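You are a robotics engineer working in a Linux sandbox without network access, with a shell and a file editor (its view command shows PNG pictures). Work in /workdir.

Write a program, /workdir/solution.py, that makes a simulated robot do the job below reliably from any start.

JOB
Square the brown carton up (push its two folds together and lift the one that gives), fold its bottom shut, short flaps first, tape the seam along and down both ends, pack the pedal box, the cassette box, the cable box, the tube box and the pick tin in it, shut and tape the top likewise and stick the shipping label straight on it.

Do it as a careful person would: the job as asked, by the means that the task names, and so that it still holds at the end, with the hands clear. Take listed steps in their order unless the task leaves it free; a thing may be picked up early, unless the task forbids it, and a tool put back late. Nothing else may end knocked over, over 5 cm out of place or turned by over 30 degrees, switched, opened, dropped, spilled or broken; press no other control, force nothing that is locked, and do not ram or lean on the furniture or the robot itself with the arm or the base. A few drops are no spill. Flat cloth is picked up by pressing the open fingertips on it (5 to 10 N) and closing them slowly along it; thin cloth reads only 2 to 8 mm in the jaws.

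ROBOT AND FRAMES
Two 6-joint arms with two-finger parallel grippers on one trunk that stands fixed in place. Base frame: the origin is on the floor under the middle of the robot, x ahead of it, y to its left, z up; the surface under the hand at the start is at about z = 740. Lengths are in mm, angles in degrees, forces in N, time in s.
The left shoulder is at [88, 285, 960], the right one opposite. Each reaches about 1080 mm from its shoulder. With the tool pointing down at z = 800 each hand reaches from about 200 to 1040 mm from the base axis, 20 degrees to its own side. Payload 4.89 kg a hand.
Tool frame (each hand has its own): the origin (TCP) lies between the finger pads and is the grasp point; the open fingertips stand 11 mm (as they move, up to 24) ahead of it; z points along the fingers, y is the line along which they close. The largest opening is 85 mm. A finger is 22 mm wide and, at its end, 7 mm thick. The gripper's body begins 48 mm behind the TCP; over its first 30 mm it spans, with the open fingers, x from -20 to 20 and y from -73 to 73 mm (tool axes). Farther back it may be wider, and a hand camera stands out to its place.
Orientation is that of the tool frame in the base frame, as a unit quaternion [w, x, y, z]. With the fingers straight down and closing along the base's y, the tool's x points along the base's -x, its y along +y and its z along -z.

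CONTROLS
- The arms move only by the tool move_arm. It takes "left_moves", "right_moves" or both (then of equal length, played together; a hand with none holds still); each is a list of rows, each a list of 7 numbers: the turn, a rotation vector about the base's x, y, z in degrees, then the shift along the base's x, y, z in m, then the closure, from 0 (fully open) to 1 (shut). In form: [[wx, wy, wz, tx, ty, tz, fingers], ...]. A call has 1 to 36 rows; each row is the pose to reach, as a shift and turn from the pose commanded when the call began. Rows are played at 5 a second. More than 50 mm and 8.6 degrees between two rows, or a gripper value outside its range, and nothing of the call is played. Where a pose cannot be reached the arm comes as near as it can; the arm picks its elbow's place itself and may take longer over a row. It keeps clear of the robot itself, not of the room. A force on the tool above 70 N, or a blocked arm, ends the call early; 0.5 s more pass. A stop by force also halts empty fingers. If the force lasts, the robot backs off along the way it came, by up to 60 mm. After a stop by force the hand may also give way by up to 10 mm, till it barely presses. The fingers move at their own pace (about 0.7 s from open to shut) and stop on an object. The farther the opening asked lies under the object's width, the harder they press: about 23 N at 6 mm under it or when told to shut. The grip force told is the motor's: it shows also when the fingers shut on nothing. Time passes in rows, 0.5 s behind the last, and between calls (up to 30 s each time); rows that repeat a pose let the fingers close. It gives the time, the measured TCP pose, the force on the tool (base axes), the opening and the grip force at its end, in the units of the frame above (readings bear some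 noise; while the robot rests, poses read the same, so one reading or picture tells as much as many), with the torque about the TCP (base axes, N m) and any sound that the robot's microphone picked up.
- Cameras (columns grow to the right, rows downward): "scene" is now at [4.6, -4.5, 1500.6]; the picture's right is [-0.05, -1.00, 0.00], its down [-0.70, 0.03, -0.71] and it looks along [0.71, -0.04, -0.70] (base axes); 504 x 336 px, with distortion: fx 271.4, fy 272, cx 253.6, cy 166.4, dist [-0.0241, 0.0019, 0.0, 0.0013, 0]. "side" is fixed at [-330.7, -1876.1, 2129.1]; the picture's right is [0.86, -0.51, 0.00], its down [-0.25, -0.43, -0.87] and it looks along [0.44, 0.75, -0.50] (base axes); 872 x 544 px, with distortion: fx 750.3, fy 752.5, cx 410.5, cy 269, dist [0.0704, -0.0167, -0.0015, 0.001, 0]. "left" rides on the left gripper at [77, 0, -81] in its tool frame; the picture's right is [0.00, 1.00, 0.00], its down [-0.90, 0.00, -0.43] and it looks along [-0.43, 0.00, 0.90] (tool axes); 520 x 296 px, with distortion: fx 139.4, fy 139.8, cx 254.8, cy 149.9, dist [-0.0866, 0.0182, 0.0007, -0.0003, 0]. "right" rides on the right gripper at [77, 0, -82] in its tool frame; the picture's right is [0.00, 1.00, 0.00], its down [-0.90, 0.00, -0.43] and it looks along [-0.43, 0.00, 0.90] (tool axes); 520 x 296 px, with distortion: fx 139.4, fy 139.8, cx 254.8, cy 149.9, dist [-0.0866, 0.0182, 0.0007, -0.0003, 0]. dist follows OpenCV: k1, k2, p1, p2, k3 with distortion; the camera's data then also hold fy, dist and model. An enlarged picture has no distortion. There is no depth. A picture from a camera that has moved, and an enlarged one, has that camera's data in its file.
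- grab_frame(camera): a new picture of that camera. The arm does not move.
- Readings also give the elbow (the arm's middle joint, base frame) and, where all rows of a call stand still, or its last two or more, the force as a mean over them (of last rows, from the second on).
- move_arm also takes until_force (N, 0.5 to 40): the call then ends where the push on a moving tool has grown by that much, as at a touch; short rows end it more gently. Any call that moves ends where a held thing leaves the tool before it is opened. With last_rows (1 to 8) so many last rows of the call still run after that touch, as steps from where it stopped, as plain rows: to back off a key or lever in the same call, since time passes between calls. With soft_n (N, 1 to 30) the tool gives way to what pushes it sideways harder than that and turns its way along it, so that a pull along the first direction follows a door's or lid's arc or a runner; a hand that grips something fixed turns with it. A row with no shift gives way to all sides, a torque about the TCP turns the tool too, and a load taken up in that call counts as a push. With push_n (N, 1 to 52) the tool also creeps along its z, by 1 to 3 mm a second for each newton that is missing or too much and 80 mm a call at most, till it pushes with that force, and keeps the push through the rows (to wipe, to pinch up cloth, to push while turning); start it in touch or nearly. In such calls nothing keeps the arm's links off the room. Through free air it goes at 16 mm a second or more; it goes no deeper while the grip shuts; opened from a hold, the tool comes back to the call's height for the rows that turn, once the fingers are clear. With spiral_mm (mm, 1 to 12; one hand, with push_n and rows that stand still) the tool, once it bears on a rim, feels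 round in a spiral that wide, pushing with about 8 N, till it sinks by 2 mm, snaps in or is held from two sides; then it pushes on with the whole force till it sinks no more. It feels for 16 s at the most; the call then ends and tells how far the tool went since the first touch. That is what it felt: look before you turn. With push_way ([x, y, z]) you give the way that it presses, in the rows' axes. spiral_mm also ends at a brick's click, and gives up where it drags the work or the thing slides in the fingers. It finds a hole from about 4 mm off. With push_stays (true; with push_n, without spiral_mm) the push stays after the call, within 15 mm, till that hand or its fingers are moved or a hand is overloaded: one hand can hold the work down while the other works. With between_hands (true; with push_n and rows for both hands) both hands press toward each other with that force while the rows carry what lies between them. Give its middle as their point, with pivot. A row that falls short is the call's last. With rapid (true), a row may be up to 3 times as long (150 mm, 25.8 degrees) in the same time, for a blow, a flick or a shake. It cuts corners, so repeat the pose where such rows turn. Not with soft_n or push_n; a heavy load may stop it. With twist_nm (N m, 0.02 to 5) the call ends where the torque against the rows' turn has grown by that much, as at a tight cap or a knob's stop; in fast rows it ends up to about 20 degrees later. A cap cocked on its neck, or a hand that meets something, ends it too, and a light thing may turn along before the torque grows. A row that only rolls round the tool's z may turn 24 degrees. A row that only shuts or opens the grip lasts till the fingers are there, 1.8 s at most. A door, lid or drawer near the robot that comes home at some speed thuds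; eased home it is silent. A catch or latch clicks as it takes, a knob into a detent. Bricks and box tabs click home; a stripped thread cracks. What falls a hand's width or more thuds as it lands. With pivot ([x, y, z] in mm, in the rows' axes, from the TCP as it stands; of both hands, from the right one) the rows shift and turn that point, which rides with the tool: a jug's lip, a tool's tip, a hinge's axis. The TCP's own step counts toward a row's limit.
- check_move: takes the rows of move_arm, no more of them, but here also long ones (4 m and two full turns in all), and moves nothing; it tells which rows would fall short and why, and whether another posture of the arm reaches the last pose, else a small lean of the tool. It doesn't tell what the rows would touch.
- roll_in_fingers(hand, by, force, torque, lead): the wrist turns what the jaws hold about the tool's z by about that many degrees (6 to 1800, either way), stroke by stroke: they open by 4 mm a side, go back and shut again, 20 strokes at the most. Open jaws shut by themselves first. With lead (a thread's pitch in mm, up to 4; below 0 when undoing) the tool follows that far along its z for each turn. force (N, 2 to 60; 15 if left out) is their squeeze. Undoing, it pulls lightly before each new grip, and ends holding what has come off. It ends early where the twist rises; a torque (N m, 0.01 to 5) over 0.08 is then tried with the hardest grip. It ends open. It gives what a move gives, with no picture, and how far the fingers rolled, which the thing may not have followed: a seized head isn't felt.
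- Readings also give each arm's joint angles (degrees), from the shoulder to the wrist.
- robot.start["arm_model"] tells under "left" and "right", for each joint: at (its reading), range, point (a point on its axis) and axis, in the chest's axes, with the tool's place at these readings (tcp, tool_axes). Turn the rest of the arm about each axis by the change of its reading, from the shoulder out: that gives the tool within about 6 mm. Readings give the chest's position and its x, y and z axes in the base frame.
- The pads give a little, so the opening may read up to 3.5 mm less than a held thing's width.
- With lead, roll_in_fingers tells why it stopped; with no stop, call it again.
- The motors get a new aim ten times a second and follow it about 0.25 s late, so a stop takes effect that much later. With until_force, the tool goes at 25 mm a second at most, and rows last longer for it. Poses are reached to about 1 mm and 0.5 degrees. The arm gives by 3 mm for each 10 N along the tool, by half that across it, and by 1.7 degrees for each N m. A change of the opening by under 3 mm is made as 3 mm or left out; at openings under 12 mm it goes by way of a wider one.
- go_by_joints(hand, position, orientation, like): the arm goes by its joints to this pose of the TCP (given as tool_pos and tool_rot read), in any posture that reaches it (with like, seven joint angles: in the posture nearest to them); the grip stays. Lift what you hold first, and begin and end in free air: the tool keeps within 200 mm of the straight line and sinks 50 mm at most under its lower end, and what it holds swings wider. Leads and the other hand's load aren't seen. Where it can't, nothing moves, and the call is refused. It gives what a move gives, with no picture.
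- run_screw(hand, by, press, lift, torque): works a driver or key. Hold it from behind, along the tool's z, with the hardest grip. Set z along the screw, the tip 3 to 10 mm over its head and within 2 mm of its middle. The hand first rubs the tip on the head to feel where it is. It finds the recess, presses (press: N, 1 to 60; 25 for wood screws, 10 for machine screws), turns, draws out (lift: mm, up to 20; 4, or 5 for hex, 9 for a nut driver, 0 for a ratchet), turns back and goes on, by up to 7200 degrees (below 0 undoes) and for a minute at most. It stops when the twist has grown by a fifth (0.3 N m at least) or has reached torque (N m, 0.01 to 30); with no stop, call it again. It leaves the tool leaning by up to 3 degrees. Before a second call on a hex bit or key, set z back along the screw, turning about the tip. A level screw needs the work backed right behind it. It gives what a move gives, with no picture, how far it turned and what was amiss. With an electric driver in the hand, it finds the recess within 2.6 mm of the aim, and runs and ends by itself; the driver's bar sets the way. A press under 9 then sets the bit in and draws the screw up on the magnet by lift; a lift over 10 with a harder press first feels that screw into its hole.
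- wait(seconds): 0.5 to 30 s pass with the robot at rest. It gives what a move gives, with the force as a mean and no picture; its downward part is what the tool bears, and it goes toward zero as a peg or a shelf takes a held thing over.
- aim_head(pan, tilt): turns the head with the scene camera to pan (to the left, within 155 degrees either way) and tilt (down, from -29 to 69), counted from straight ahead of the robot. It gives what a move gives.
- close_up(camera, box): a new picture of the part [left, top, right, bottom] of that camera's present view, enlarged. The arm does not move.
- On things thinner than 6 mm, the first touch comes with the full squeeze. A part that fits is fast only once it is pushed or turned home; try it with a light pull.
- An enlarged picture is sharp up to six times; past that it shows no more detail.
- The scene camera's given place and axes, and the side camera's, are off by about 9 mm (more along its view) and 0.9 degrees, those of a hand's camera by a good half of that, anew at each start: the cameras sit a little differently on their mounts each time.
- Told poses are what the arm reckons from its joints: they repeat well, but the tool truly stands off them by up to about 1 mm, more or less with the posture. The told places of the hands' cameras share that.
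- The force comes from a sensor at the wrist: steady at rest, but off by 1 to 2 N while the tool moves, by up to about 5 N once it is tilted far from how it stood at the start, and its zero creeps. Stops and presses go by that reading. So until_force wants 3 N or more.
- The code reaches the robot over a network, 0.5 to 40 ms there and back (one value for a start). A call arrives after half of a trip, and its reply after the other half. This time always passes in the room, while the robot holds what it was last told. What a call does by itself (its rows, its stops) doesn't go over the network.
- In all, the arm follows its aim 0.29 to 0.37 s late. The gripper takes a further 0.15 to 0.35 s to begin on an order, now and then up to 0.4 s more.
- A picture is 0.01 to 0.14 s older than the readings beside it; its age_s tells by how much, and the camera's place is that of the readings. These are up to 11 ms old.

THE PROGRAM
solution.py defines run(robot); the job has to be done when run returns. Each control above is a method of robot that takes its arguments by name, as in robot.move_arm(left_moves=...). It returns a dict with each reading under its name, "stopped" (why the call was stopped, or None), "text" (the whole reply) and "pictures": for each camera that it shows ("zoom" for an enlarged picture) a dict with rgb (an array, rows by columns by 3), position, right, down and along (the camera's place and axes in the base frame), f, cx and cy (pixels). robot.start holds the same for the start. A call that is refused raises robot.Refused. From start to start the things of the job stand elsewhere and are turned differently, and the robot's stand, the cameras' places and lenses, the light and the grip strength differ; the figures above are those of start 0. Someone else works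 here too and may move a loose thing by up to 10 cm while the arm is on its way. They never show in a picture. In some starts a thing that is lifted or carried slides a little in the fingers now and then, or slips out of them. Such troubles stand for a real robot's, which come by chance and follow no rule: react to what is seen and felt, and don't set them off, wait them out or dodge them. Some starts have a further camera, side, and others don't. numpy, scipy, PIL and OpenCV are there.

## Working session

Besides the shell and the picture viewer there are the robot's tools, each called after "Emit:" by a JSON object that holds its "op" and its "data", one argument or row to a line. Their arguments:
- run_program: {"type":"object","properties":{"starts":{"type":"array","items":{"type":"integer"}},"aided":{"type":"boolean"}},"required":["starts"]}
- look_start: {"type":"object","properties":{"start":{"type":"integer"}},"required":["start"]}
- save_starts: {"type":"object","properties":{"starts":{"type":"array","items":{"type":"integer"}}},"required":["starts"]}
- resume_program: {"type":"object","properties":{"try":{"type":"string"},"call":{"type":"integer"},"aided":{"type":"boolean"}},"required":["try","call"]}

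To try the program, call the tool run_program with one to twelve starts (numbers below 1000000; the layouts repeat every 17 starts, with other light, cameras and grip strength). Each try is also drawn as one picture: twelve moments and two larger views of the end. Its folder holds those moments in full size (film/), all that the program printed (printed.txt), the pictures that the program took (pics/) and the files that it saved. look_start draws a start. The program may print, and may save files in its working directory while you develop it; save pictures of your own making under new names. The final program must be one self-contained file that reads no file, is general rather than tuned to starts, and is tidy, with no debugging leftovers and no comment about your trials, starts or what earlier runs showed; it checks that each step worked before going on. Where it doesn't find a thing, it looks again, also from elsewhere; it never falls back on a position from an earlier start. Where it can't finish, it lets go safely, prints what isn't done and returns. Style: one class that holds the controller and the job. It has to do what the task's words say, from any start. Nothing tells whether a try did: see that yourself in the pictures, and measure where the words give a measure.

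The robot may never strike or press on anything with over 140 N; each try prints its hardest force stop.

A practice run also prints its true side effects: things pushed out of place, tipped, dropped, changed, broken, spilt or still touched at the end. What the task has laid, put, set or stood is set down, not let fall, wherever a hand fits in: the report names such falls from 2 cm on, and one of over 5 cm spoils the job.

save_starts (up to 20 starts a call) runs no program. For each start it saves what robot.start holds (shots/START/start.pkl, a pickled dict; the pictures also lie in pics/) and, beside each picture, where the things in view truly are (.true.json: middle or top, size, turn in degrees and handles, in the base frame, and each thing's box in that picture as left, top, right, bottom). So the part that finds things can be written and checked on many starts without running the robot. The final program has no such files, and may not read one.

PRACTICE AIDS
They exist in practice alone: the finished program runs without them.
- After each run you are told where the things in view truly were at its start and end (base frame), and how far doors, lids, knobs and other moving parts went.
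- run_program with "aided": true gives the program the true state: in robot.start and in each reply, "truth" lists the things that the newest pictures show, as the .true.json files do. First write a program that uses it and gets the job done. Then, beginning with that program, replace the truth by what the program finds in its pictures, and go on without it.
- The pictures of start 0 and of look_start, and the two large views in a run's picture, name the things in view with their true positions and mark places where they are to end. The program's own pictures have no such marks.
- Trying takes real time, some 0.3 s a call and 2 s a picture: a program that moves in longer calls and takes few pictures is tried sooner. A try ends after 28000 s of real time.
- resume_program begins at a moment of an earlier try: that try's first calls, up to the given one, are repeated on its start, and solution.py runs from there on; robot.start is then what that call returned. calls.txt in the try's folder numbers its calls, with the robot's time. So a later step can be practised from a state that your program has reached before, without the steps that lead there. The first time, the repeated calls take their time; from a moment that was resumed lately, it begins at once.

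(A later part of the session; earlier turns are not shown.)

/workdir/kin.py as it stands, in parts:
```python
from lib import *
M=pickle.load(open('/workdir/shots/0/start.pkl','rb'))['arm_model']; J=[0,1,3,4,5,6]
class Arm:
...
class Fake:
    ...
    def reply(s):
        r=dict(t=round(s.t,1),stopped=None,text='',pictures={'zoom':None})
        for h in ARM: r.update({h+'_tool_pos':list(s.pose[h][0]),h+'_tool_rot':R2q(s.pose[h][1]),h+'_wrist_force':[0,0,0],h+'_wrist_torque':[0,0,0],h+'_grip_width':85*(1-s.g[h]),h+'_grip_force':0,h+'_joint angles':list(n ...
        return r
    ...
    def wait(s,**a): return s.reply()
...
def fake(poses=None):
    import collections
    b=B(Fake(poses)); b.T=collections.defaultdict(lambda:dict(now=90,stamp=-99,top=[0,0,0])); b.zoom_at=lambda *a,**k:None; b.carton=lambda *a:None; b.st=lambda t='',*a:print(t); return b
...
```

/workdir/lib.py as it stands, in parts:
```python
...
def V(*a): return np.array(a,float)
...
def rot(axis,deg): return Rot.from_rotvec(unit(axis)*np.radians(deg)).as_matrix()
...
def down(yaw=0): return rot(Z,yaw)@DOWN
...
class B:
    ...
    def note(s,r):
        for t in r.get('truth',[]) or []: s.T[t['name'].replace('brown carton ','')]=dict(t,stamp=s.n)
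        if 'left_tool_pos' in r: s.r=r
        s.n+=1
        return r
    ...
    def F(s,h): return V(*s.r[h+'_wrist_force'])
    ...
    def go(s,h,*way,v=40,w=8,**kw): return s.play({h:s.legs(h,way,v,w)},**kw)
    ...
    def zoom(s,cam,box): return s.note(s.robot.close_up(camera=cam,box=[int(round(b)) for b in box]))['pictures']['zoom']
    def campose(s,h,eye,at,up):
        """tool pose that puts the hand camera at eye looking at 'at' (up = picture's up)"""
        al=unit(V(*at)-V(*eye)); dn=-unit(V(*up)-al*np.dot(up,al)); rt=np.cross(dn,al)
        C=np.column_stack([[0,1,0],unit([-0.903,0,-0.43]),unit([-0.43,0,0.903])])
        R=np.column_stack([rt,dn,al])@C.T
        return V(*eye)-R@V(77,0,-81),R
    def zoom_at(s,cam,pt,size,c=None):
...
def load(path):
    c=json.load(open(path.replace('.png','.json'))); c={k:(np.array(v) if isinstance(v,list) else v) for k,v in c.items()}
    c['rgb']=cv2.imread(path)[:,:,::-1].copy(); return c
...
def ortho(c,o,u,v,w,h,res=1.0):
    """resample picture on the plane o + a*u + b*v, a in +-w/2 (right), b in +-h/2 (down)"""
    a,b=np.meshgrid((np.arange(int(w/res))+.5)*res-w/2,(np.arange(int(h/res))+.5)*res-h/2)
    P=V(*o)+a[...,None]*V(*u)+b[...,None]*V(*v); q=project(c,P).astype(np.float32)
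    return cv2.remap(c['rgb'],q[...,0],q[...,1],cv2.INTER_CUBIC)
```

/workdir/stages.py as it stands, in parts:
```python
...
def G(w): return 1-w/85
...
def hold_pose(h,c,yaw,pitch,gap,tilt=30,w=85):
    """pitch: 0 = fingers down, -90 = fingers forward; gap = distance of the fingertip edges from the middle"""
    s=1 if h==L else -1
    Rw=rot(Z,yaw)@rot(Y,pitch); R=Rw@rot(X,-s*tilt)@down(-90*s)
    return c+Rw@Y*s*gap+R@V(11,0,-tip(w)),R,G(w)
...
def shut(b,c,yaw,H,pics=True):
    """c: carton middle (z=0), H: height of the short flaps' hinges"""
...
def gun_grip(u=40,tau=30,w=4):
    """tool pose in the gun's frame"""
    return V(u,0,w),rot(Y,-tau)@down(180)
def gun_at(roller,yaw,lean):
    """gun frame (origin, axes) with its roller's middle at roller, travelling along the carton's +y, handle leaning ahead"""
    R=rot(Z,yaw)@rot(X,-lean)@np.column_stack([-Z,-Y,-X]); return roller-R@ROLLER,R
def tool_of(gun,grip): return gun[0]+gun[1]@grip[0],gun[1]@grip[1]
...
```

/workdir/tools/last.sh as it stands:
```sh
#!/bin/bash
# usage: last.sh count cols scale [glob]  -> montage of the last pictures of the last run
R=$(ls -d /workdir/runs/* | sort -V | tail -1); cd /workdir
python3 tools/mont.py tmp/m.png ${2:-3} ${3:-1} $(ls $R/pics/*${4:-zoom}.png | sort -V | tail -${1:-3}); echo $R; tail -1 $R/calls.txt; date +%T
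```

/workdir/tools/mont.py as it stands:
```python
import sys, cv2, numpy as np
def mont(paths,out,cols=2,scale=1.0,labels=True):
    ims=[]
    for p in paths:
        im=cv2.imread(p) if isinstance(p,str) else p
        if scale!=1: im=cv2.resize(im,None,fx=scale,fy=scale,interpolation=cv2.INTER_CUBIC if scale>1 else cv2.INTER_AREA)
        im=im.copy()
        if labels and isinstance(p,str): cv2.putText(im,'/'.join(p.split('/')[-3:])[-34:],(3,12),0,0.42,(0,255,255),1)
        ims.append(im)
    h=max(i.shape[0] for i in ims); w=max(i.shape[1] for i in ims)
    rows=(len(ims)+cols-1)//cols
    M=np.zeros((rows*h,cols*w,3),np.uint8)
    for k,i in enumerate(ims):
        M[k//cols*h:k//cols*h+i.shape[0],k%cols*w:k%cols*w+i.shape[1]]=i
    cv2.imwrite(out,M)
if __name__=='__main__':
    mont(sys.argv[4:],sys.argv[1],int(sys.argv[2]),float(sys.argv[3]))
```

View /workdir/start0/pics/000_scene.png

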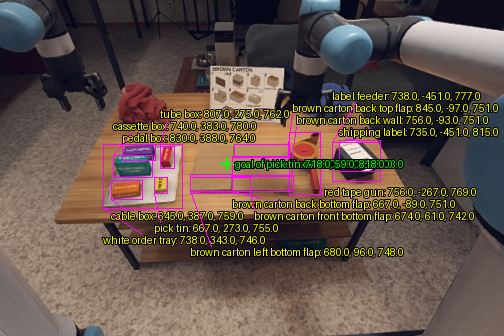

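View /workdir/start0/pics/000_side.png

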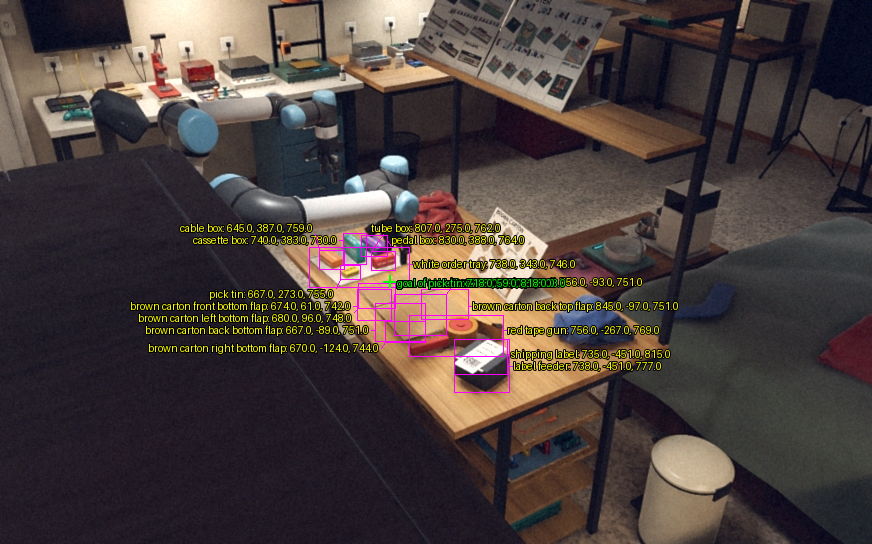

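```bash
cd /workdir && cat runs/027_start0/printed.txt; ls runs/027_start0 runs/027_start0/pics | head -40; cat shots/0/pics/*scene.true.json | head -120
```

```text
left off F [-0.7  0.2  6. ] [705.0, 0.0, 911.0] 90.0 90.0 []
40 F [-0.9  0.2  6.7] [704.0, 0.0, 911.0] 90.0 90.0 ['heard: rip, rip']
108 F [-0.8  0.5  6.2] [704.0, 1.0, 911.0] 90.0 90.0 ['heard: rip, rip']
edge F [-0.9  1.5  0.1] [703.0, 0.0, 911.0] 90.0 90.0 []
910 F [-1.1  1.5 -0.1] [703.0, 0.0, 911.0] 90.0 90.0 []
895 F [-1.2  1.4  0.4] [703.0, 0.0, 911.0] 90.0 90.0 []
880 F [ 1.2  7.4 17.8] [701.0, -4.0, 911.0] 90.0 90.0 ['heard: snap, rip, snap']
865 F [-0.5 12.3 32.6] [699.0, -7.0, 911.0] 90.0 90.0 ['heard: rip, snap']
tilt F [-1.3  7.2 32.5] [701.0, -7.0, 911.0] 90.0 90.0 []
tilt F [-1.   1.1  0.1] [687.0, -77.0, 911.0] 90.0 90.0 []
runs/027_start0:
calls.txt
film
film.png
pics
printed.txt
solution.py

runs/027_start0/pics:
073_zoom.json
073_zoom.png
078_zoom.json
078_zoom.png
082_zoom.json
082_zoom.png
{"time_s": 0.0, "things": [{"name": "pedal box", "centre": [830.0, 388.0, 764.0], "size": [110.0, 55.0, 40.0], "yaw": -84.0, "tilt": 0, "foot_top_z": [744.0, 784.0], "box": [122, 144, 155, 160]}, {"name": "brown carton inside", "top": [718.0, 59.0, 818.0], "size": [208.0, 138.0], "yaw": -93.0}, {"name": "cassette box", "centre": [740.0, 383.0, 780.0], "size": [112.0, 36.0, 72.0], "yaw": -89.0, "tilt": 0, "foot_top_z": [744.0, 816.0], "box": [113, 155, 152, 177]}, {"name": "cable box", "centre": [645.0, 387.0, 759.0], "size": [90.0, 50.0, 30.0], "yaw": -83.0, "tilt": 0, "foot_top_z": [744.0, 774.0], "box": [111, 180, 142, 199]}, {"name": "tube box", "centre": [807.0, 275.0, 762.0], "size": [85.0, 36.0, 36.0], "yaw": 1.0, "tilt": 0, "foot_top_z": [744.0, 780.0], "box": [160, 146, 174, 168]}, {"name": "pick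 tin", "centre": [667.0, 273.0, 755.0], "size": [60.0, 42.0, 22.0], "yaw": 7.0, "tilt": 0, "foot_top_z": [744.0, 766.0], "box": [154, 177, 167, 193]}, {"name": "shipping label", "centre": [735.0, -451.0, 815.0], "size": [70.0, 160.0, 0.0], "yaw": -74.0, "tilt": 0, "foot_top_z": [814.0, 816.0], "box": [339, 140, 380, 171]}, {"name": "brown carton right bottom flap", "centre": [670.0, -124.0, 744.0], "handles": [[641.0, -99.0, 744.0]], "moves": "turns", "axis": [0.05, 1.0, -0.03], "pivot": [708.0, -126.0, 744.0], "now": -0.0, "shut_open": [90.0, 0.0]}, {"name": "brown carton back bottom flap", "centre": [667.0, -89.0, 751.0], "handles": [[636.0, -123.0, 751.0]], "moves": "turns", "axis": [-0.05, -1.0, 0.0], "pivot": [705.0, -90.0, 751.0], "now": 0.0, "shut_open": [90.0, 0.0], "box": [232, 175, 293, 191]}, {"name": "red tape gun", "centre": [756.0, -267.0, 769.0], "size": [307.0, 125.0, 58.0], "yaw": -5.0, "tilt": 0, "foot_top_z": [740.0, 798.0], "handles": [[661.0, -276.0, 769.0]], "box": [289, 132, 320, 194]}, {"name": "brown carton back wall", "centre": [756.0, -93.0, 751.0], "moves": "turns", "axis": [-1.0, 0.05, 0.0], "pivot": [751.0, -203.0, 749.0], "now": 178.0, "shut_open": [90.0, 0.0], "box": [232, 156, 292, 176]}, {"name": "white order tray", "centre": [738.0, 343.0, 746.0], "size": [240.0, 300.0, 12.0], "yaw": -87.0, "tilt": 0, "foot_top_z": [740.0, 752.0], "box": [103, 144, 182, 208]}, {"name": "brown carton back top flap", "centre": [845.0, -97.0, 751.0], "handles": [[875.0, -98.0, 751.0]], "moves": "turns", "axis": [0.05, 1.0, 0.0], "pivot": [807.0, -95.0, 751.0], "now": 0.0, "shut_open": [90.0, 0.0], "box": [234, 144, 288, 157]}, {"name": "brown carton front bottom flap", "centre": [674.0, 61.0, 742.0], "handles": [[646.0, 98.0, 742.0]], "moves": "turns", "axis":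 [0.05, 1.0, 0.0], "pivot": [712.0, 59.0, 742.0], "now": 0.0, "shut_open": [90.0, 0.0], "box": [190, 177, 250, 193]}, {"name": "label feeder", "centre": [738.0, -451.0, 777.0], "size": [120.0, 118.0, 75.0], "yaw": -74.0, "tilt": 0, "foot_top_z": [740.0, 815.0], "box": [332, 142, 380, 181]}, {"name": "brown carton left bottom flap", "centre": [680.0, 96.0, 748.0], "handles": [[649.0, 73.0, 749.0]], "moves": "turns", "axis": [-0.05, -1.0, 0.03], "pivot": [718.0, 94.0, 748.0], "now": 0.0, "shut_open": [90.0, 0.0], "box": [190, 174, 232, 191]}]}
```

```bash
cd /workdir && bash tools/last.sh 3 2 1 && ls runs/02[2-6]*/pics
```

```text
/workdir/runs/027_start0
59 132.9 s close_up
03:55:19
runs/022_start0/pics:
041_zoom.json
041_zoom.png

runs/023_start0/pics:
042_zoom.json
042_zoom.png
044_zoom.json
044_zoom.png
046_zoom.json
046_zoom.png
056_zoom.json
056_zoom.png

runs/024_start0/pics:
042_zoom.json
042_zoom.png
049_zoom.json
049_zoom.png

runs/025_start0/pics:
059_zoom.json
059_zoom.png
066_zoom.json
066_zoom.png
067_zoom.json
067_zoom.png
```

View /workdir/tmp/m.png

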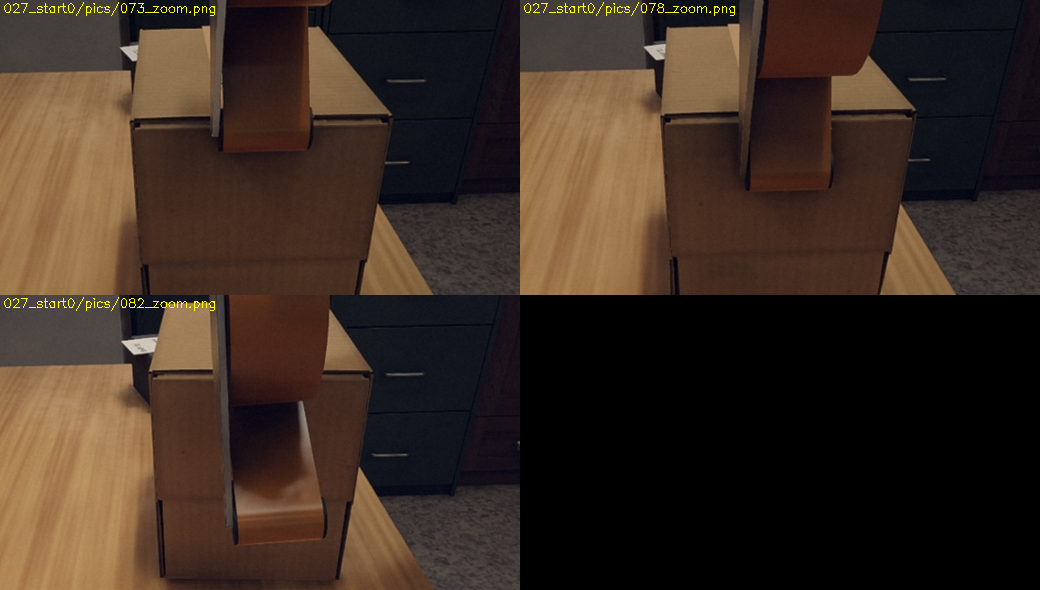

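```bash
cd /workdir && ls runs/027_start0/film && python3 -c "
import cv2
im=cv2.imread('runs/027_start0/film.png'); print(im.shape)
" && python3 tools/mont.py tmp/m.png 2 1 runs/025_start0/pics/059_zoom.png runs/025_start0/pics/066_zoom.png runs/025_start0/pics/067_zoom.png runs/024_start0/pics/049_zoom.png
```

```text
00_106s.png
01_106s.png
02_114s.png
03_114s.png
04_114s.png
05_122s.png
06_122s.png
07_130s.png
08_130s.png
09_130s.png
10_133s.png
11_133s.png
(1000, 1280, 3)
```

View /workdir/tmp/m.png

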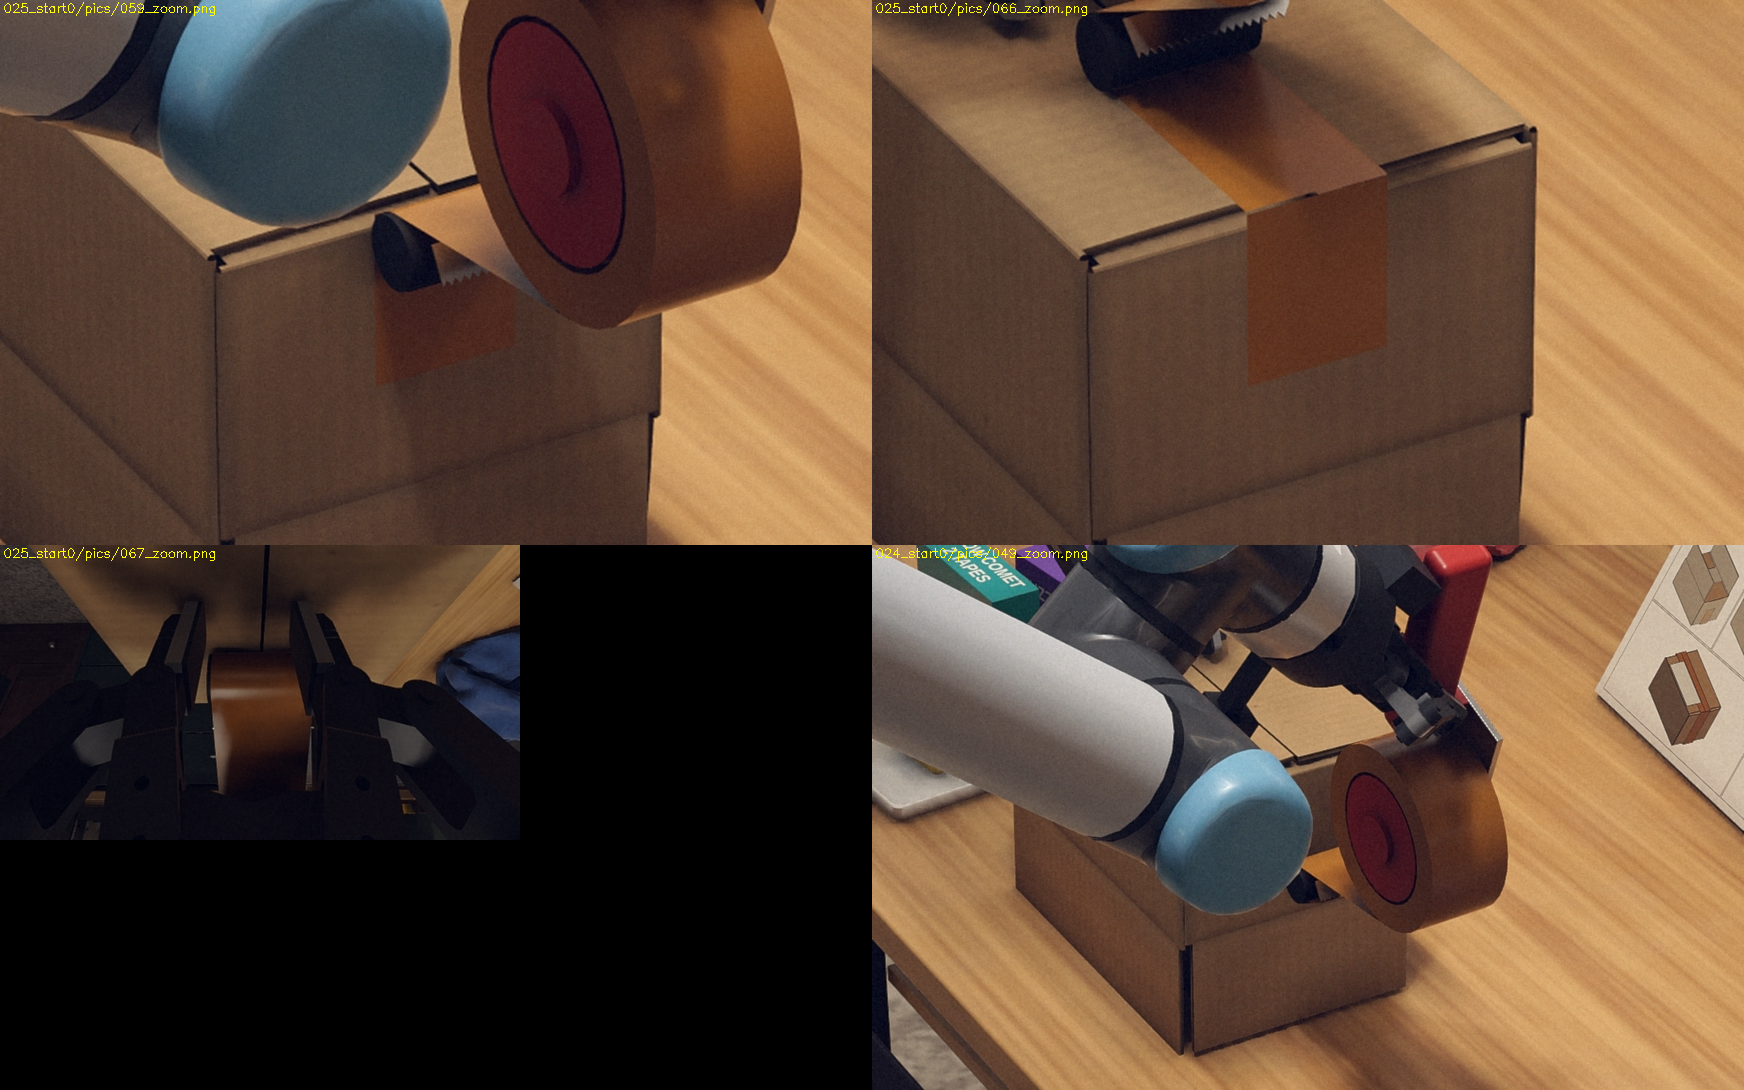

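```bash
cd /workdir && cat > solution.py <<'EOF'
import sys; sys.path.insert(0,'/workdir')
from stages import *
def run(robot,b=None):
    if b is None: b=B(robot)
    b.cams=pickle.load(open('/workdir/shots/0/start.pkl','rb'))['pictures']
    b.g[Rr]=G(8); b.g[L]=G(36); g=gun_grip(45,48,2); c=V(705,0,0)
    def P(y,z,l): return tool_of(gun_at(c+Y*y+Z*z,0,l),g)
    b.p[Rr],b.R[Rr]=P(-25,931,0); F0=V(-0.2,0,-4.5)
    def rep(t): print(t,'F',b.F(Rr)-F0,b.T['inside']['top'],[l for l in b.r['text'].split('\n') if 'heard' in l])
    b.go(L,(b.p[L]+V(0,40,40),),b.campose(L,V(880,290,930),V(705,130,880),Z)); rep('left off')
    b.go(Rr,P(40,931,10),P(108,931,25),v=12); rep('top')
    b.go(Rr,P(116,931,28),P(124,928,30),P(129,920,32),v=4); rep('edge')
    for y,z,l in ((135,895,32),(142,860,32)):
        b.go(Rr,P(y,z,l),v=8); rep(z)
    b.zoom_at(L,V(705,114,890),260)
    for l in (26,22,18,14):
        b.go(Rr,P(142,860,l),v=5,w=2); rep(f'tilt {l}')
        if 'snap' in b.r['text']: break
    b.zoom_at(L,V(705,114,890),260)
    b.go(Rr,P(180,900,20),v=10,w=3); rep('away')
    b.zoom_at(L,V(705,114,890),260)
    b.note(robot.wait(seconds=5))
    b.zoom_at(L,V(705,114,890),260)
if __name__=='__main__':
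    from kin import *
    g=gun_grip(45,48,2)
    b=fake({Rr:[tool_of(gun_at(V(705,-25,931),0,0),g)],L:[(V(699,28,946),down(-90))]}); gun_in_hand=lambda *a:0; run(None,b)
EOF
python3 solution.py
```

```text
   FAKE call 1 | l j3 margin 15 err 130 low 850 at [809. 225. 874.]
left off F [0.2 0.  4.5] [0, 0, 0] []
top F [0.2 0.  4.5] [0, 0, 0] []
edge F [0.2 0.  4.5] [0, 0, 0] []
895 F [0.2 0.  4.5] [0, 0, 0] []
860 F [0.2 0.  4.5] [0, 0, 0] []
tilt 26 F [0.2 0.  4.5] [0, 0, 0] []
tilt 22 F [0.2 0.  4.5] [0, 0, 0] []
tilt 18 F [0.2 0.  4.5] [0, 0, 0] []
tilt 14 F [0.2 0.  4.5] [0, 0, 0] []
away F [0.2 0.  4.5] [0, 0, 0] []Traceback (most recent call last):
  File "/workdir/solution.py", line 27, in <module>
    b=fake({Rr:[tool_of(gun_at(V(705,-25,931),0,0),g)],L:[(V(699,28,946),down(-90))]}); gun_in_hand=lambda *a:0; run(None,b)
                                                                                                                 ~~~^^^^^^^^
  File "/workdir/solution.py", line 22, in run
    b.note(robot.wait(seconds=5))
           ^^^^^^^^^^
AttributeError: 'NoneType' object has no attribute 'wait'
```

```bash
cd /workdir && sed -i 's/b.note(robot.wait/b.note(b.robot.wait/; s/V(880,290,930),V(705,130,880)/V(630,330,960),V(705,130,880)/' solution.py && python3 solution.py | head -3
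```

```text
   FAKE call 1 | l j4 margin -54 err 0 low 792 at [661. 248. 890.]
left off F [0.2 0.  4.5] [0, 0, 0] []
top F [0.2 0.  4.5] [0, 0, 0] []
```

```bash
cd /workdir && sed -i 's/V(630,330,960),V(705,130,880)/V(790,360,1000),V(705,130,880)/' solution.py && python3 solution.py | head -3
```

```text
   FAKE call 1 | l j3 margin 1 err 28 low 924 at [762. 285. 922.]
left off F [0.2 0.  4.5] [0, 0, 0] []
top F [0.2 0.  4.5] [0, 0, 0] []
```

```bash
cd /workdir && sed -i 's/V(790,360,1000),V(705,130,880)/V(750,360,1000),V(705,130,870)/' solution.py && python3 solution.py | head -3
```

```text
   FAKE call 1 | l j3 margin 20 err 0 low 927 at [735. 285. 918.]
left off F [0.2 0.  4.5] [0, 0, 0] []
top F [0.2 0.  4.5] [0, 0, 0] []
```

Emit:
{"op": "resume_program", "data": {
  "try": "025_start0",
  "call": 46,
  "aided": true
}}

```text
start 0: the program ran to its end; ended at 124 s after 5 calls; force stops 0; side effects: wj gun is still touched; picture: runs/028_start0/film.png
truly, at the start (base frame, mm): pedal box middle [830.0, 388.0, 764.0], turned -84.0 degrees; brown carton inside top [718.0, 59.0, 818.0], turned -93.0 degrees; cassette box middle [740.0, 383.0, 780.0], turned -89.0 degrees; cable box middle [645.0, 387.0, 759.0], turned -83.0 degrees; tube box middle [807.0, 275.0, 762.0], turned 1.0 degrees; pick tin middle [667.0, 273.0, 755.0], turned 7.0 degrees; shipping label middle [735.0, -451.0, 815.0], turned -74.0 degrees; brown carton right bottom flap middle [670.0, -124.0, 744.0], turned to -0.0 degrees (shut 90.0, open 0.0); brown carton back bottom flap middle [667.0, -89.0, 751.0], turned to 0.0 degrees (shut 90.0, open 0.0); red tape gun middle [756.0, -267.0, 769.0], turned -5.0 degrees; brown carton back wall middle [756.0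, -93.0, 751.0], turned to 178.0 degrees (shut 90.0, open 0.0); white order tray middle [738.0, 343.0, 746.0], turned -87.0 degrees; brown carton back top flap middle [845.0, -97.0, 751.0], turned to 0.0 degrees (shut 90.0, open 0.0); brown carton front bottom flap middle [674.0, 61.0, 742.0], turned to 0.0 degrees (shut 90.0, open 0.0); label feeder middle [738.0, -451.0, 777.0], turned -74.0 degrees; brown carton left bottom flap middle [680.0, 96.0, 748.0], turned to 0.0 degrees (shut 90.0, open 0.0)
truly, at the end (base frame, mm): brown carton middle [627.0, 0.0, 866.0], turned -90.0 degrees; pedal box middle [830.0, 388.0, 764.0], turned -84.0 degrees; brown carton inside top [703.0, 0.0, 911.0], turned -90.0 degrees; cassette box middle [740.0, 383.0, 780.0], turned -89.0 degrees; cable box middle [645.0, 387.0, 759.0], turned -83.0 degrees; tube box middle [807.0, 275.0, 762.0], turned 1.0 degrees; pick tin middle [667.0, 273.0, 755.0], turned 7.0 degrees; shipping label middle [735.0, -451.0, 815.0], turned -74.0 degrees; red tape gun middle [707.0, 167.0, 1030.0], turned -90.0 degrees; white order tray middle [738.0, 343.0, 746.0], turned -87.0 degrees; brown carton left wall middle [704.0, 111.0, 866.0], turned to 89.1 degrees (shut 90.0, open 0.0); brown carton left bottom flap middle [704.0, 72.0, 913.0], turned to 89.7 degrees (shut 90.0, open 0.0); brown carton left top flap middle [704.0, 111.0, 782.0], turned to 0.0 degrees (shut 90.0, open 0.0); brown carton front bottom flap middle [665.0, 0.0, 917.0], turned to 90.0 degrees (shut 90.0, open 0.0); brown carton back bottom flap middle [742.0, -2.0, 917.0], turned to 90.0 degrees (shut 90.0, open 0.0); brown carton back wall middle [780.0, -3.0, 866.0], turned to 90.9 degrees (shut 90.0, open 0.0)
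truly, parts that move: brown carton right bottom flap turns from 90 (shut) to 0 (open) degrees: -0 at the start, -0 to 89.8 on the way, 89.7 at the end; brown carton back bottom flap turns from 90 (shut) to 0 (open) degrees: 0 at the start, 0 to 90.1 on the way, 90 at the end; brown carton back wall turns from 90 (shut) to 0 (open) degrees: 178 at the start, 90.8 to 178 on the way, 90.9 at the end; brown carton back top flap turns from 90 (shut) to 0 (open) degrees: 0 at the start, 0 to 0 on the way, 0 at the end; brown carton front bottom flap turns from 90 (shut) to 0 (open) degrees: 0 at the start, 0 to 90.1 on the way, 90 at the end; brown carton left bottom flap turns from 90 (shut) to 0 (open) degrees: 0 at the start, 0 to 89.8 on the way, 89.7 at the end; brown carton left wall turns from 90 (shut) to 0 (open) degrees: 89.2 at the start, 89.1 to 89.2 on the way, 89.1 at the end; brown carton right wall turns from 90 (shut) to 0 (open) degrees: 89.2 at the start, 89.2 to 89.2 on the way, 89.2 at the end
left off F [-0.9  0.   5.1] [705.0, 0.0, 911.0] []
top F [-1.2  0.6  5.5] [704.0, 0.0, 911.0] ['heard: rip, rip, rip, rip']
edge F [-1.3  1.1  0.2] [703.0, 0.0, 911.0] []
895 F [-0.6  1.8  0.1] [703.0, 0.0, 911.0] []
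  !! None ['right hand out of reach, approached as far as the arm can: row 2 (row 2: the arm would meet the other arm; short by 4.0 mm and 0.0 degrees)']
```

```bash
cd /workdir && sed -i 's/V(750,360,1000),V(705,130,870)/V(740,470,1040),V(705,130,800)/' solution.py && python3 solution.py | head -3
```

```text
left off F [0.2 0.  4.5] [0, 0, 0] []
top F [0.2 0.  4.5] [0, 0, 0] []
edge F [0.2 0.  4.5] [0, 0, 0] []
```

Emit:
{"op": "resume_program", "data": {
  "try": "025_start0",
  "call": 46,
  "aided": true
}}

```text
start 0: the program ran to its end; ended at 138 s after 15 calls; force stops 0; side effects: wj gun is still touched; picture: runs/029_start0/film.png
truly, at the start (base frame, mm): pedal box middle [830.0, 388.0, 764.0], turned -84.0 degrees; brown carton inside top [718.0, 59.0, 818.0], turned -93.0 degrees; cassette box middle [740.0, 383.0, 780.0], turned -89.0 degrees; cable box middle [645.0, 387.0, 759.0], turned -83.0 degrees; tube box middle [807.0, 275.0, 762.0], turned 1.0 degrees; pick tin middle [667.0, 273.0, 755.0], turned 7.0 degrees; shipping label middle [735.0, -451.0, 815.0], turned -74.0 degrees; brown carton right bottom flap middle [670.0, -124.0, 744.0], turned to -0.0 degrees (shut 90.0, open 0.0); brown carton back bottom flap middle [667.0, -89.0, 751.0], turned to 0.0 degrees (shut 90.0, open 0.0); red tape gun middle [756.0, -267.0, 769.0], turned -5.0 degrees; brown carton back wall middle [756.0, -93.0, 751.0], turned to 178.0 degrees (shut 90.0, open 0.0); white order tray middle [738.0, 343.0, 746.0], turned -87.0 degrees; brown carton back top flap middle [845.0, -97.0, 751.0], turned to 0.0 degrees (shut 90.0, open 0.0); brown carton front bottom flap middle [674.0, 61.0, 742.0], turned to 0.0 degrees (shut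 90.0, open 0.0); label feeder middle [738.0, -451.0, 777.0], turned -74.0 degrees; brown carton left bottom flap middle [680.0, 96.0, 748.0], turned to 0.0 degrees (shut 90.0, open 0.0)
truly, at the end (base frame, mm): brown carton middle [626.0, -20.0, 866.0], turned -89.0 degrees; pedal box middle [830.0, 388.0, 764.0], turned -84.0 degrees; brown carton inside top [703.0, -19.0, 911.0], turned -89.0 degrees; cassette box middle [740.0, 383.0, 780.0], turned -89.0 degrees; cable box middle [645.0, 387.0, 759.0], turned -83.0 degrees; tube box middle [807.0, 275.0, 762.0], turned 1.0 degrees; pick tin middle [667.0, 273.0, 755.0], turned 7.0 degrees; shipping label middle [735.0, -451.0, 815.0], turned -74.0 degrees; red tape gun middle [707.0, 180.0, 1048.0], turned -89.0 degrees; white order tray middle [738.0, 343.0, 746.0], turned -87.0 degrees; brown carton left bottom flap middle [702.0, 54.0, 913.0], turned to 89.7 degrees (shut 90.0, open 0.0); brown carton left wall middle [702.0, 92.0, 866.0], turned to 89.1 degrees (shut 90.0, open 0.0); brown carton front bottom flap middle [664.0, -19.0, 917.0], turned to 90.0 degrees (shut 90.0, open 0.0); brown carton back bottom flap middle [742.0, -21.0, 917.0], turned to 90.0 degrees (shut 90.0, open 0.0); brown carton left top flap middle [702.0, 92.0, 782.0], turned to 0.0 degrees (shut 90.0, open 0.0); brown carton back wall middle [780.0, -20.0, 866.0], turned to 90.9 degrees (shut 90.0, open 0.0)
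truly, parts that move: brown carton right bottom flap turns from 90 (shut) to 0 (open) degrees: -0 at the start, -0 to 89.8 on the way, 89.7 at the end; brown carton back bottom flap turns from 90 (shut) to 0 (open) degrees: 0 at the start, 0 to 90.1 on the way, 90 at the end; brown carton back wall turns from 90 (shut) to 0 (open) degrees: 178 at the start, 90.8 to 178 on the way, 90.9 at the end; brown carton back top flap turns from 90 (shut) to 0 (open) degrees: 0 at the start, 0 to 0 on the way, 0 at the end; brown carton front bottom flap turns from 90 (shut) to 0 (open) degrees: 0 at the start, 0 to 90.1 on the way, 90 at the end; brown carton left bottom flap turns from 90 (shut) to 0 (open) degrees: 0 at the start, 0 to 89.8 on the way, 89.7 at the end; brown carton left wall turns from 90 (shut) to 0 (open) degrees: 89.2 at the start, 89.1 to 89.2 on the way, 89.1 at the end; brown carton right wall turns from 90 (shut) to 0 (open) degrees: 89.2 at the start, 89.1 to 89.2 on the way, 89.1 at the end
left off F [-1.2  0.4  5.7] [705.0, 0.0, 911.0] []
top F [-0.8  0.7  5.5] [704.0, 0.0, 911.0] ['heard: rip, rip, rip, rip']
edge F [-1.3  1.2  0.2] [703.0, 0.0, 911.0] []
895 F [-0.9  1.4  0.2] [703.0, 0.0, 911.0] []
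860 F [-1.3  1.7  0. ] [703.0, 0.0, 911.0] []
tilt 26 F [-0.5  1.8 -0.3] [703.0, 0.0, 911.0] []
tilt 22 F [-0.8  1.9  0.3] [703.0, -6.0, 911.0] []
tilt 18 F [-0.7  2.5  0.2] [703.0, -12.0, 911.0] []
tilt 14 F [-0.6  2.2  0. ] [703.0, -19.0, 911.0] []
away F [-1.   1.5 -0.1] [703.0, -19.0, 911.0] []
```

```bash
cd /workdir && bash tools/last.sh 4 2 1
```

```text
/workdir/runs/029_start0
61 137.6 s close_up
03:59:55
```

View /workdir/tmp/m.png

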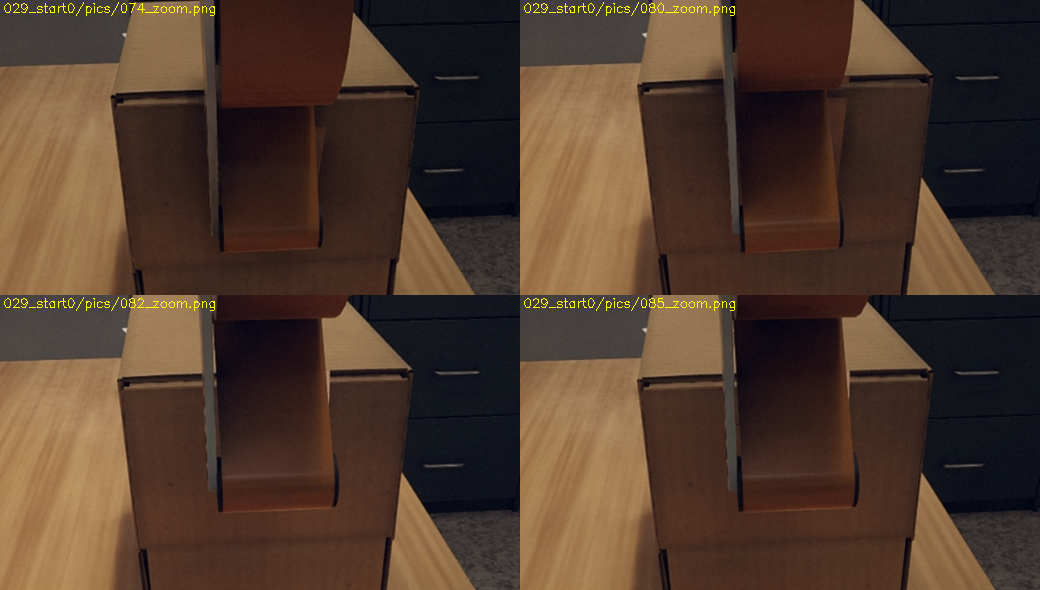

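```bash
cd /workdir && ls tmp | head -50; ls runs/00[1-4]*/pics runs/022*/pics; cat runs/022_start0/solution.py | head -30
```

```text
m.png
m2.png
runs/002_start0/pics:
000_left.json
000_left.png
000_right.json
000_right.png
000_scene.json
000_scene.png
000_side.json
000_side.png
001_zoom.json
001_zoom.png
002_zoom.json
002_zoom.png
003_zoom.json
003_zoom.png
004_zoom.json
004_zoom.png
005_zoom.json
005_zoom.png
007_right.json
007_right.png
008_zoom.json
008_zoom.png

runs/003_start0/pics:
000_left.json
000_left.png
000_right.json
000_right.png
000_scene.json
000_scene.png
000_side.json
000_side.png
001_zoom.json
001_zoom.png
002_zoom.json
002_zoom.png
004_zoom.json
004_zoom.png
008_zoom.json
008_zoom.png
010_zoom.json
010_zoom.png
013_zoom.json
013_zoom.png
015_zoom.json
015_zoom.png

runs/004_start0/pics:
000_left.json
000_left.png
000_right.json
000_right.png
000_scene.json
000_scene.png
000_side.json
000_side.png
014_zoom.json
014_zoom.png
015_zoom.json
015_zoom.png

runs/022_start0/pics:
041_zoom.json
041_zoom.png
import sys; sys.path.insert(0,'/workdir')
from stages import *
def run(robot):
    b=B(robot); b.cams=pickle.load(open('/workdir/shots/0/start.pkl','rb'))['pictures']
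    home=(V(661,-276,769),rot(Z,-5)); nose=home[0]+home[1]@V(222,-15,0)
    b.go(Rr,(b.p[Rr]+Z*30,),(*b.campose(Rr,nose+Z*175,nose,-X),0)); b.zoom_at(Rr,nose,150)
    b.go(Rr,b.campose(Rr,nose+V(60,-110,170),nose,Z)); b.zoom_at(Rr,nose,150)
    g=gun_grip(40,15); p,R=tool_of((home[0],rot(Z,-7)),g)
    b.go(Rr,(p+Z*170,down(90)),(p+Z*100,R,G(45)),(p,)); b.st('at')
    for w in (18,14,10,6,2):
        b.grip(Rr,G(w),3); print(w,b.W(Rr),b.r['right_grip_force'],b.F(Rr))
    b.go(Rr,(p+Z*60,),v=15); b.st('lifted'); print(b.M(Rr),b.T['red tape gun'])
    b.zoom_at('scene',p+V(60,0,60),420)
```

```bash
cd /workdir && cat > solution.py <<'EOF'
import sys; sys.path.insert(0,'/workdir')
from stages import *
def run(robot,b=None):
    if b is None: b=B(robot)
    home=(V(661,-276,769),rot(Z,-5))
    for u,v in ((228,-20),(150,10),(20,0)):
        nose=home[0]+home[1]@V(u,v,0)
        b.go(Rr,(*b.campose(Rr,nose+Z*200+V(-1,0,0),nose,-X),0)); b.zoom_at(Rr,nose,260 if u<200 else 160)
    f=V(738,-451,815)
    b.go(Rr,(b.p[Rr]+Z*60,),(*b.campose(Rr,f+Z*220+V(-1,0,0),f,-X),0)); b.zoom_at(Rr,f,380)
    b.go(Rr,(*b.campose(Rr,f+V(-150,-60,170),f,Z),0)); b.zoom_at(Rr,f,300)
if __name__=='__main__':
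    from kin import *
    b=fake(); run(None,b)
EOF
python3 solution.py
```

```text
   FAKE call 1 | r j3 margin 9 err 68 low 979 at [ 921. -316.  863.]
   FAKE call 2 | r j3 margin 4 err 45 low 983 at [ 846. -279.  863.]
```

```bash
cd /workdir && sed -i 's/nose,-X),0)/nose,V(1,-1,0)),0)/; s/f,-X),0)/f,V(1,-1,0)),0)/' solution.py && python3 solution.py
```

```text
   FAKE call 5 | r j6 margin -43 err 0 low 897 at [ 633. -493.  884.]
```

```bash
cd /workdir && sed -i 's/V(-150,-60,170)/V(-130,100,170)/' solution.py && python3 solution.py
```

```text
   FAKE call 5 | r j6 margin 13 err 0 low 881 at [ 647. -381.  884.]
```

Emit:
{"op": "run_program", "data": {
  "starts": [0],
  "aided": true
}}

```text
start 0: the program ran to its end; ended at 11 s after 10 calls; force stops 0; side effects: none; picture: runs/030_start0/film.png
truly, at the start (base frame, mm): pedal box middle [830.0, 388.0, 764.0], turned -84.0 degrees; brown carton inside top [718.0, 59.0, 818.0], turned -93.0 degrees; cassette box middle [740.0, 383.0, 780.0], turned -89.0 degrees; cable box middle [645.0, 387.0, 759.0], turned -83.0 degrees; tube box middle [807.0, 275.0, 762.0], turned 1.0 degrees; pick tin middle [667.0, 273.0, 755.0], turned 7.0 degrees; shipping label middle [735.0, -451.0, 815.0], turned -74.0 degrees; brown carton right bottom flap middle [670.0, -124.0, 744.0], turned to -0.0 degrees (shut 90.0, open 0.0); brown carton back bottom flap middle [667.0, -89.0, 751.0], turned to 0.0 degrees (shut 90.0, open 0.0); red tape gun middle [756.0, -267.0, 769.0], turned -5.0 degrees; brown carton back wall middle [756.0, -93.0, 751.0], turned to 178.0 degrees (shut 90.0, open 0.0); white order tray middle [738.0, 343.0, 746.0], turned -87.0 degrees; brown carton back top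 flap middle [845.0, -97.0, 751.0], turned to 0.0 degrees (shut 90.0, open 0.0); brown carton front bottom flap middle [674.0, 61.0, 742.0], turned to 0.0 degrees (shut 90.0, open 0.0); label feeder middle [738.0, -451.0, 777.0], turned -74.0 degrees; brown carton left bottom flap middle [680.0, 96.0, 748.0], turned to 0.0 degrees (shut 90.0, open 0.0)
truly, at the end (base frame, mm): pedal box middle [830.0, 388.0, 764.0], turned -84.0 degrees; brown carton inside top [718.0, 59.0, 818.0], turned -93.0 degrees; cassette box middle [740.0, 383.0, 780.0], turned -89.0 degrees; cable box middle [645.0, 387.0, 759.0], turned -83.0 degrees; tube box middle [807.0, 275.0, 762.0], turned 1.0 degrees; pick tin middle [667.0, 273.0, 755.0], turned 7.0 degrees; shipping label middle [735.0, -451.0, 815.0], turned -74.0 degrees; label feeder middle [738.0, -451.0, 777.0], turned -74.0 degrees; red tape gun middle [756.0, -267.0, 769.0], turned -5.0 degrees; brown carton right bottom flap middle [670.0, -124.0, 744.0], turned to -0.0 degrees (shut 90.0, open 0.0); brown carton back bottom flap middle [667.0, -89.0, 751.0], turned to 0.0 degrees (shut 90.0, open 0.0); brown carton back wall middle [756.0, -93.0, 751.0], turned to 178.0 degrees (shut 90.0, open 0.0); white order tray middle [738.0, 343.0, 746.0], turned -87.0 degrees; brown carton back top flap middle [845.0, -97.0, 751.0], turned to 0.0 degrees (shut 90.0, open 0.0); orange patch lead middle [874.0, -523.0, 549.0]
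truly, parts that move: brown carton right bottom flap turns from 90 (shut) to 0 (open) degrees: -0 at the start, -0 to -0 on the way, -0 at the end; brown carton back bottom flap turns from 90 (shut) to 0 (open) degrees: 0 at the start, 0 to 0 on the way, 0 at the end; brown carton back wall turns from 90 (shut) to 0 (open) degrees: 178 at the start, 178 to 178 on the way, 178 at the end; brown carton back top flap turns from 90 (shut) to 0 (open) degrees: 0 at the start, 0 to 0 on the way, 0 at the end; brown carton front bottom flap turns from 90 (shut) to 0 (open) degrees: 0 at the start, 0 to 0 on the way, 0 at the end; brown carton left bottom flap turns from 90 (shut) to 0 (open) degrees: 0 at the start, 0 to 0 on the way, 0 at the end; brown carton left wall turns from 90 (shut) to 0 (open) degrees: 2 at the start, 2 to 2 on the way, 2 at the end; brown carton right top flap turns from 90 (shut) to 0 (open) degrees: -0 at the start, -0 to -0 on the way, -0 at the end
```

```bash
cd /workdir && cat > tmp/o.py <<'EOF'
import sys; sys.path.insert(0,'/workdir')
from lib import *
import glob
fs=sorted(glob.glob('runs/030_start0/pics/*zoom.png')); cs=[load(f) for f in fs]
Rg=rot(Z,-5); o=V(661,-276,769)
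def grid(c,u0,v0,w,h,res,z):
    im=ortho(c,o+Rg@V(u0,v0,0)+Z*(z-769),Rg@X,-Rg@Y,w,h,res)[:,:,::-1].copy()
    im=np.clip(im*1.5,0,255).astype(np.uint8)
    for u in range(-100,300,20):
        x=int((u-u0+w/2)/res); cv2.line(im,(x,0),(x,6),(0,255,255),1); cv2.putText(im,str(u),(x-10,16),0,.35,(0,255,255))
        for v in range(-100,120,20): cv2.circle(im,(x,int((v0-v+h/2)/res)),1,(0,255,255),-1)
    for v in range(-100,120,20): cv2.putText(im,str(v),(0,int((v0-v+h/2)/res)+4),0,.35,(0,255,255))
    return im
a=grid(cs[0],215,-15,130,100,0.25,793); b=grid(cs[0],215,-15,130,100,0.25,744)
c=grid(cs[1],150,10,208,160,0.4,793); d=grid(cs[1],150,10,208,160,0.4,744)
cv2.imwrite('tmp/m.png',np.vstack([np.hstack([a,b]),np.hstack([c,d])]))
EOF
python3 tmp/o.py
```

```text
(no output)
```

View /workdir/tmp/m.png

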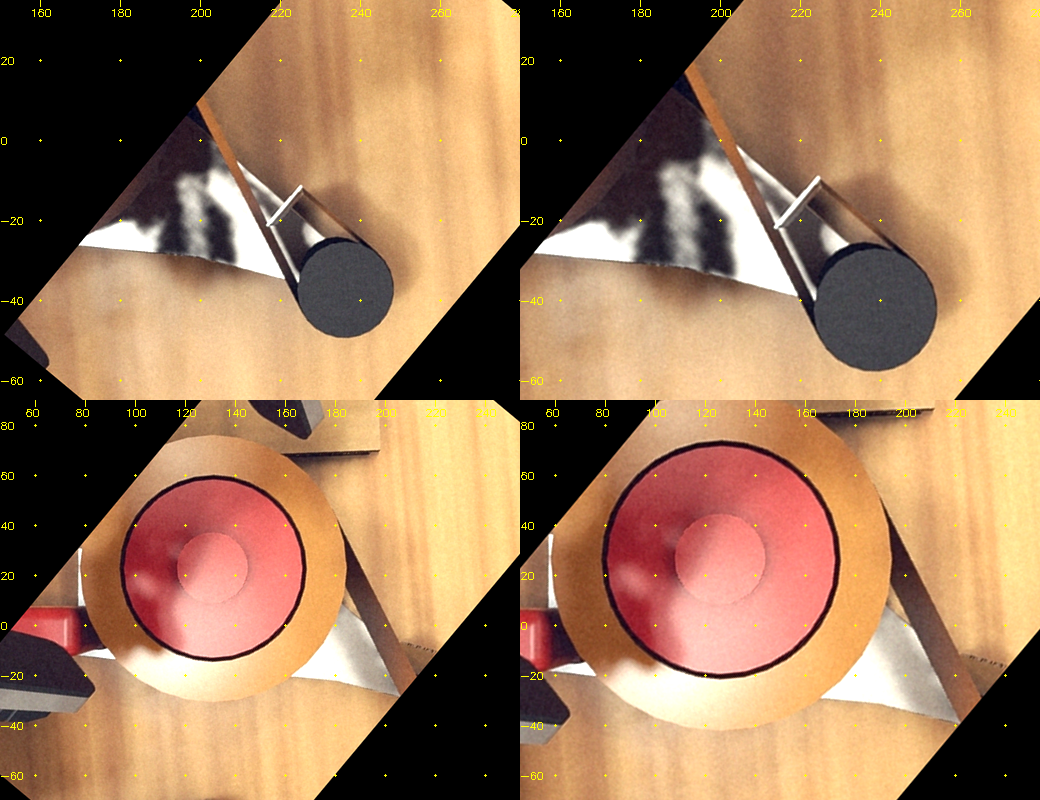

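```bash
cd /workdir
cat > tmp/t1.py <<'EOF'
import sys; sys.path.insert(0,'/workdir')
from stages import *
from kin import *
for cx,yaw in ((740,22),(740,30),(680,30),(620,30),(680,38)):
    print('==',cx,yaw)
    c=V(cx,-10,0)
    b=fake({h:[hold_pose(h,c+Z*866,yaw,30,144)] for h in (L,Rr)}); b.st=lambda *a:0
    shut(b,c,yaw,913)
EOF
python3 tmp/t1.py
```

```text
== 740 22
   FAKE call 1 | r j3 margin 1 err 58 low 999 at [ 796. -148.  994.]
== 740 30
   FAKE call 1 | r j3 margin 13 err 88 low 998 at [ 814. -139.  994.]
== 680 30
   FAKE call 1 | r j3 margin 4 err 38 low 999 at [ 754. -139.  994.]
== 620 30
== 680 38
   FAKE call 1 | r j3 margin 1 err 73 low 916 at [ 771. -127.  994.]
```

```bash
cd /workdir && cat runs/003_start0/solution.py | head -30; python3 tools/mont.py tmp/m.png 4 0.5 runs/003_start0/pics/*zoom.png runs/004_start0/pics/*zoom.png
```

```text
import sys; sys.path.insert(0,'/workdir')
from lib import *
def run(robot):
    b=B(robot); b.cams=robot.start['pictures']
    robot.close_up(camera='scene',box=[208,70,262,106])
    robot.close_up(camera='scene',box=[208,88,286,126])
    # card with right hand cam
    p,R=b.campose(Rr,[830,0,1010],[1060,0,830],-X)
    b.go(Rr,(p,R)); b.st('card',[Rr]); b.zoom_at(Rr,[1060,0,830],400)
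    # gun from above
    b.go(Rr,([800,-270,1000],DOWN))
    for eye,at,up in [([850,-270,960],[850,-270,770],-X),([700,-270,980],[720,-270,770],-X),([820,-130,880],[860,-280,770],-Z),([740,-330,900],[860,-280,770],-Z)]:
        p,R=b.campose(Rr,eye,at,up); print(p)
        b.go(Rr,(np.r_[p[:2],max(p[2],950)],R),(p,R)); b.st('gun',[Rr]); b.zoom_at(Rr,at,260)
```

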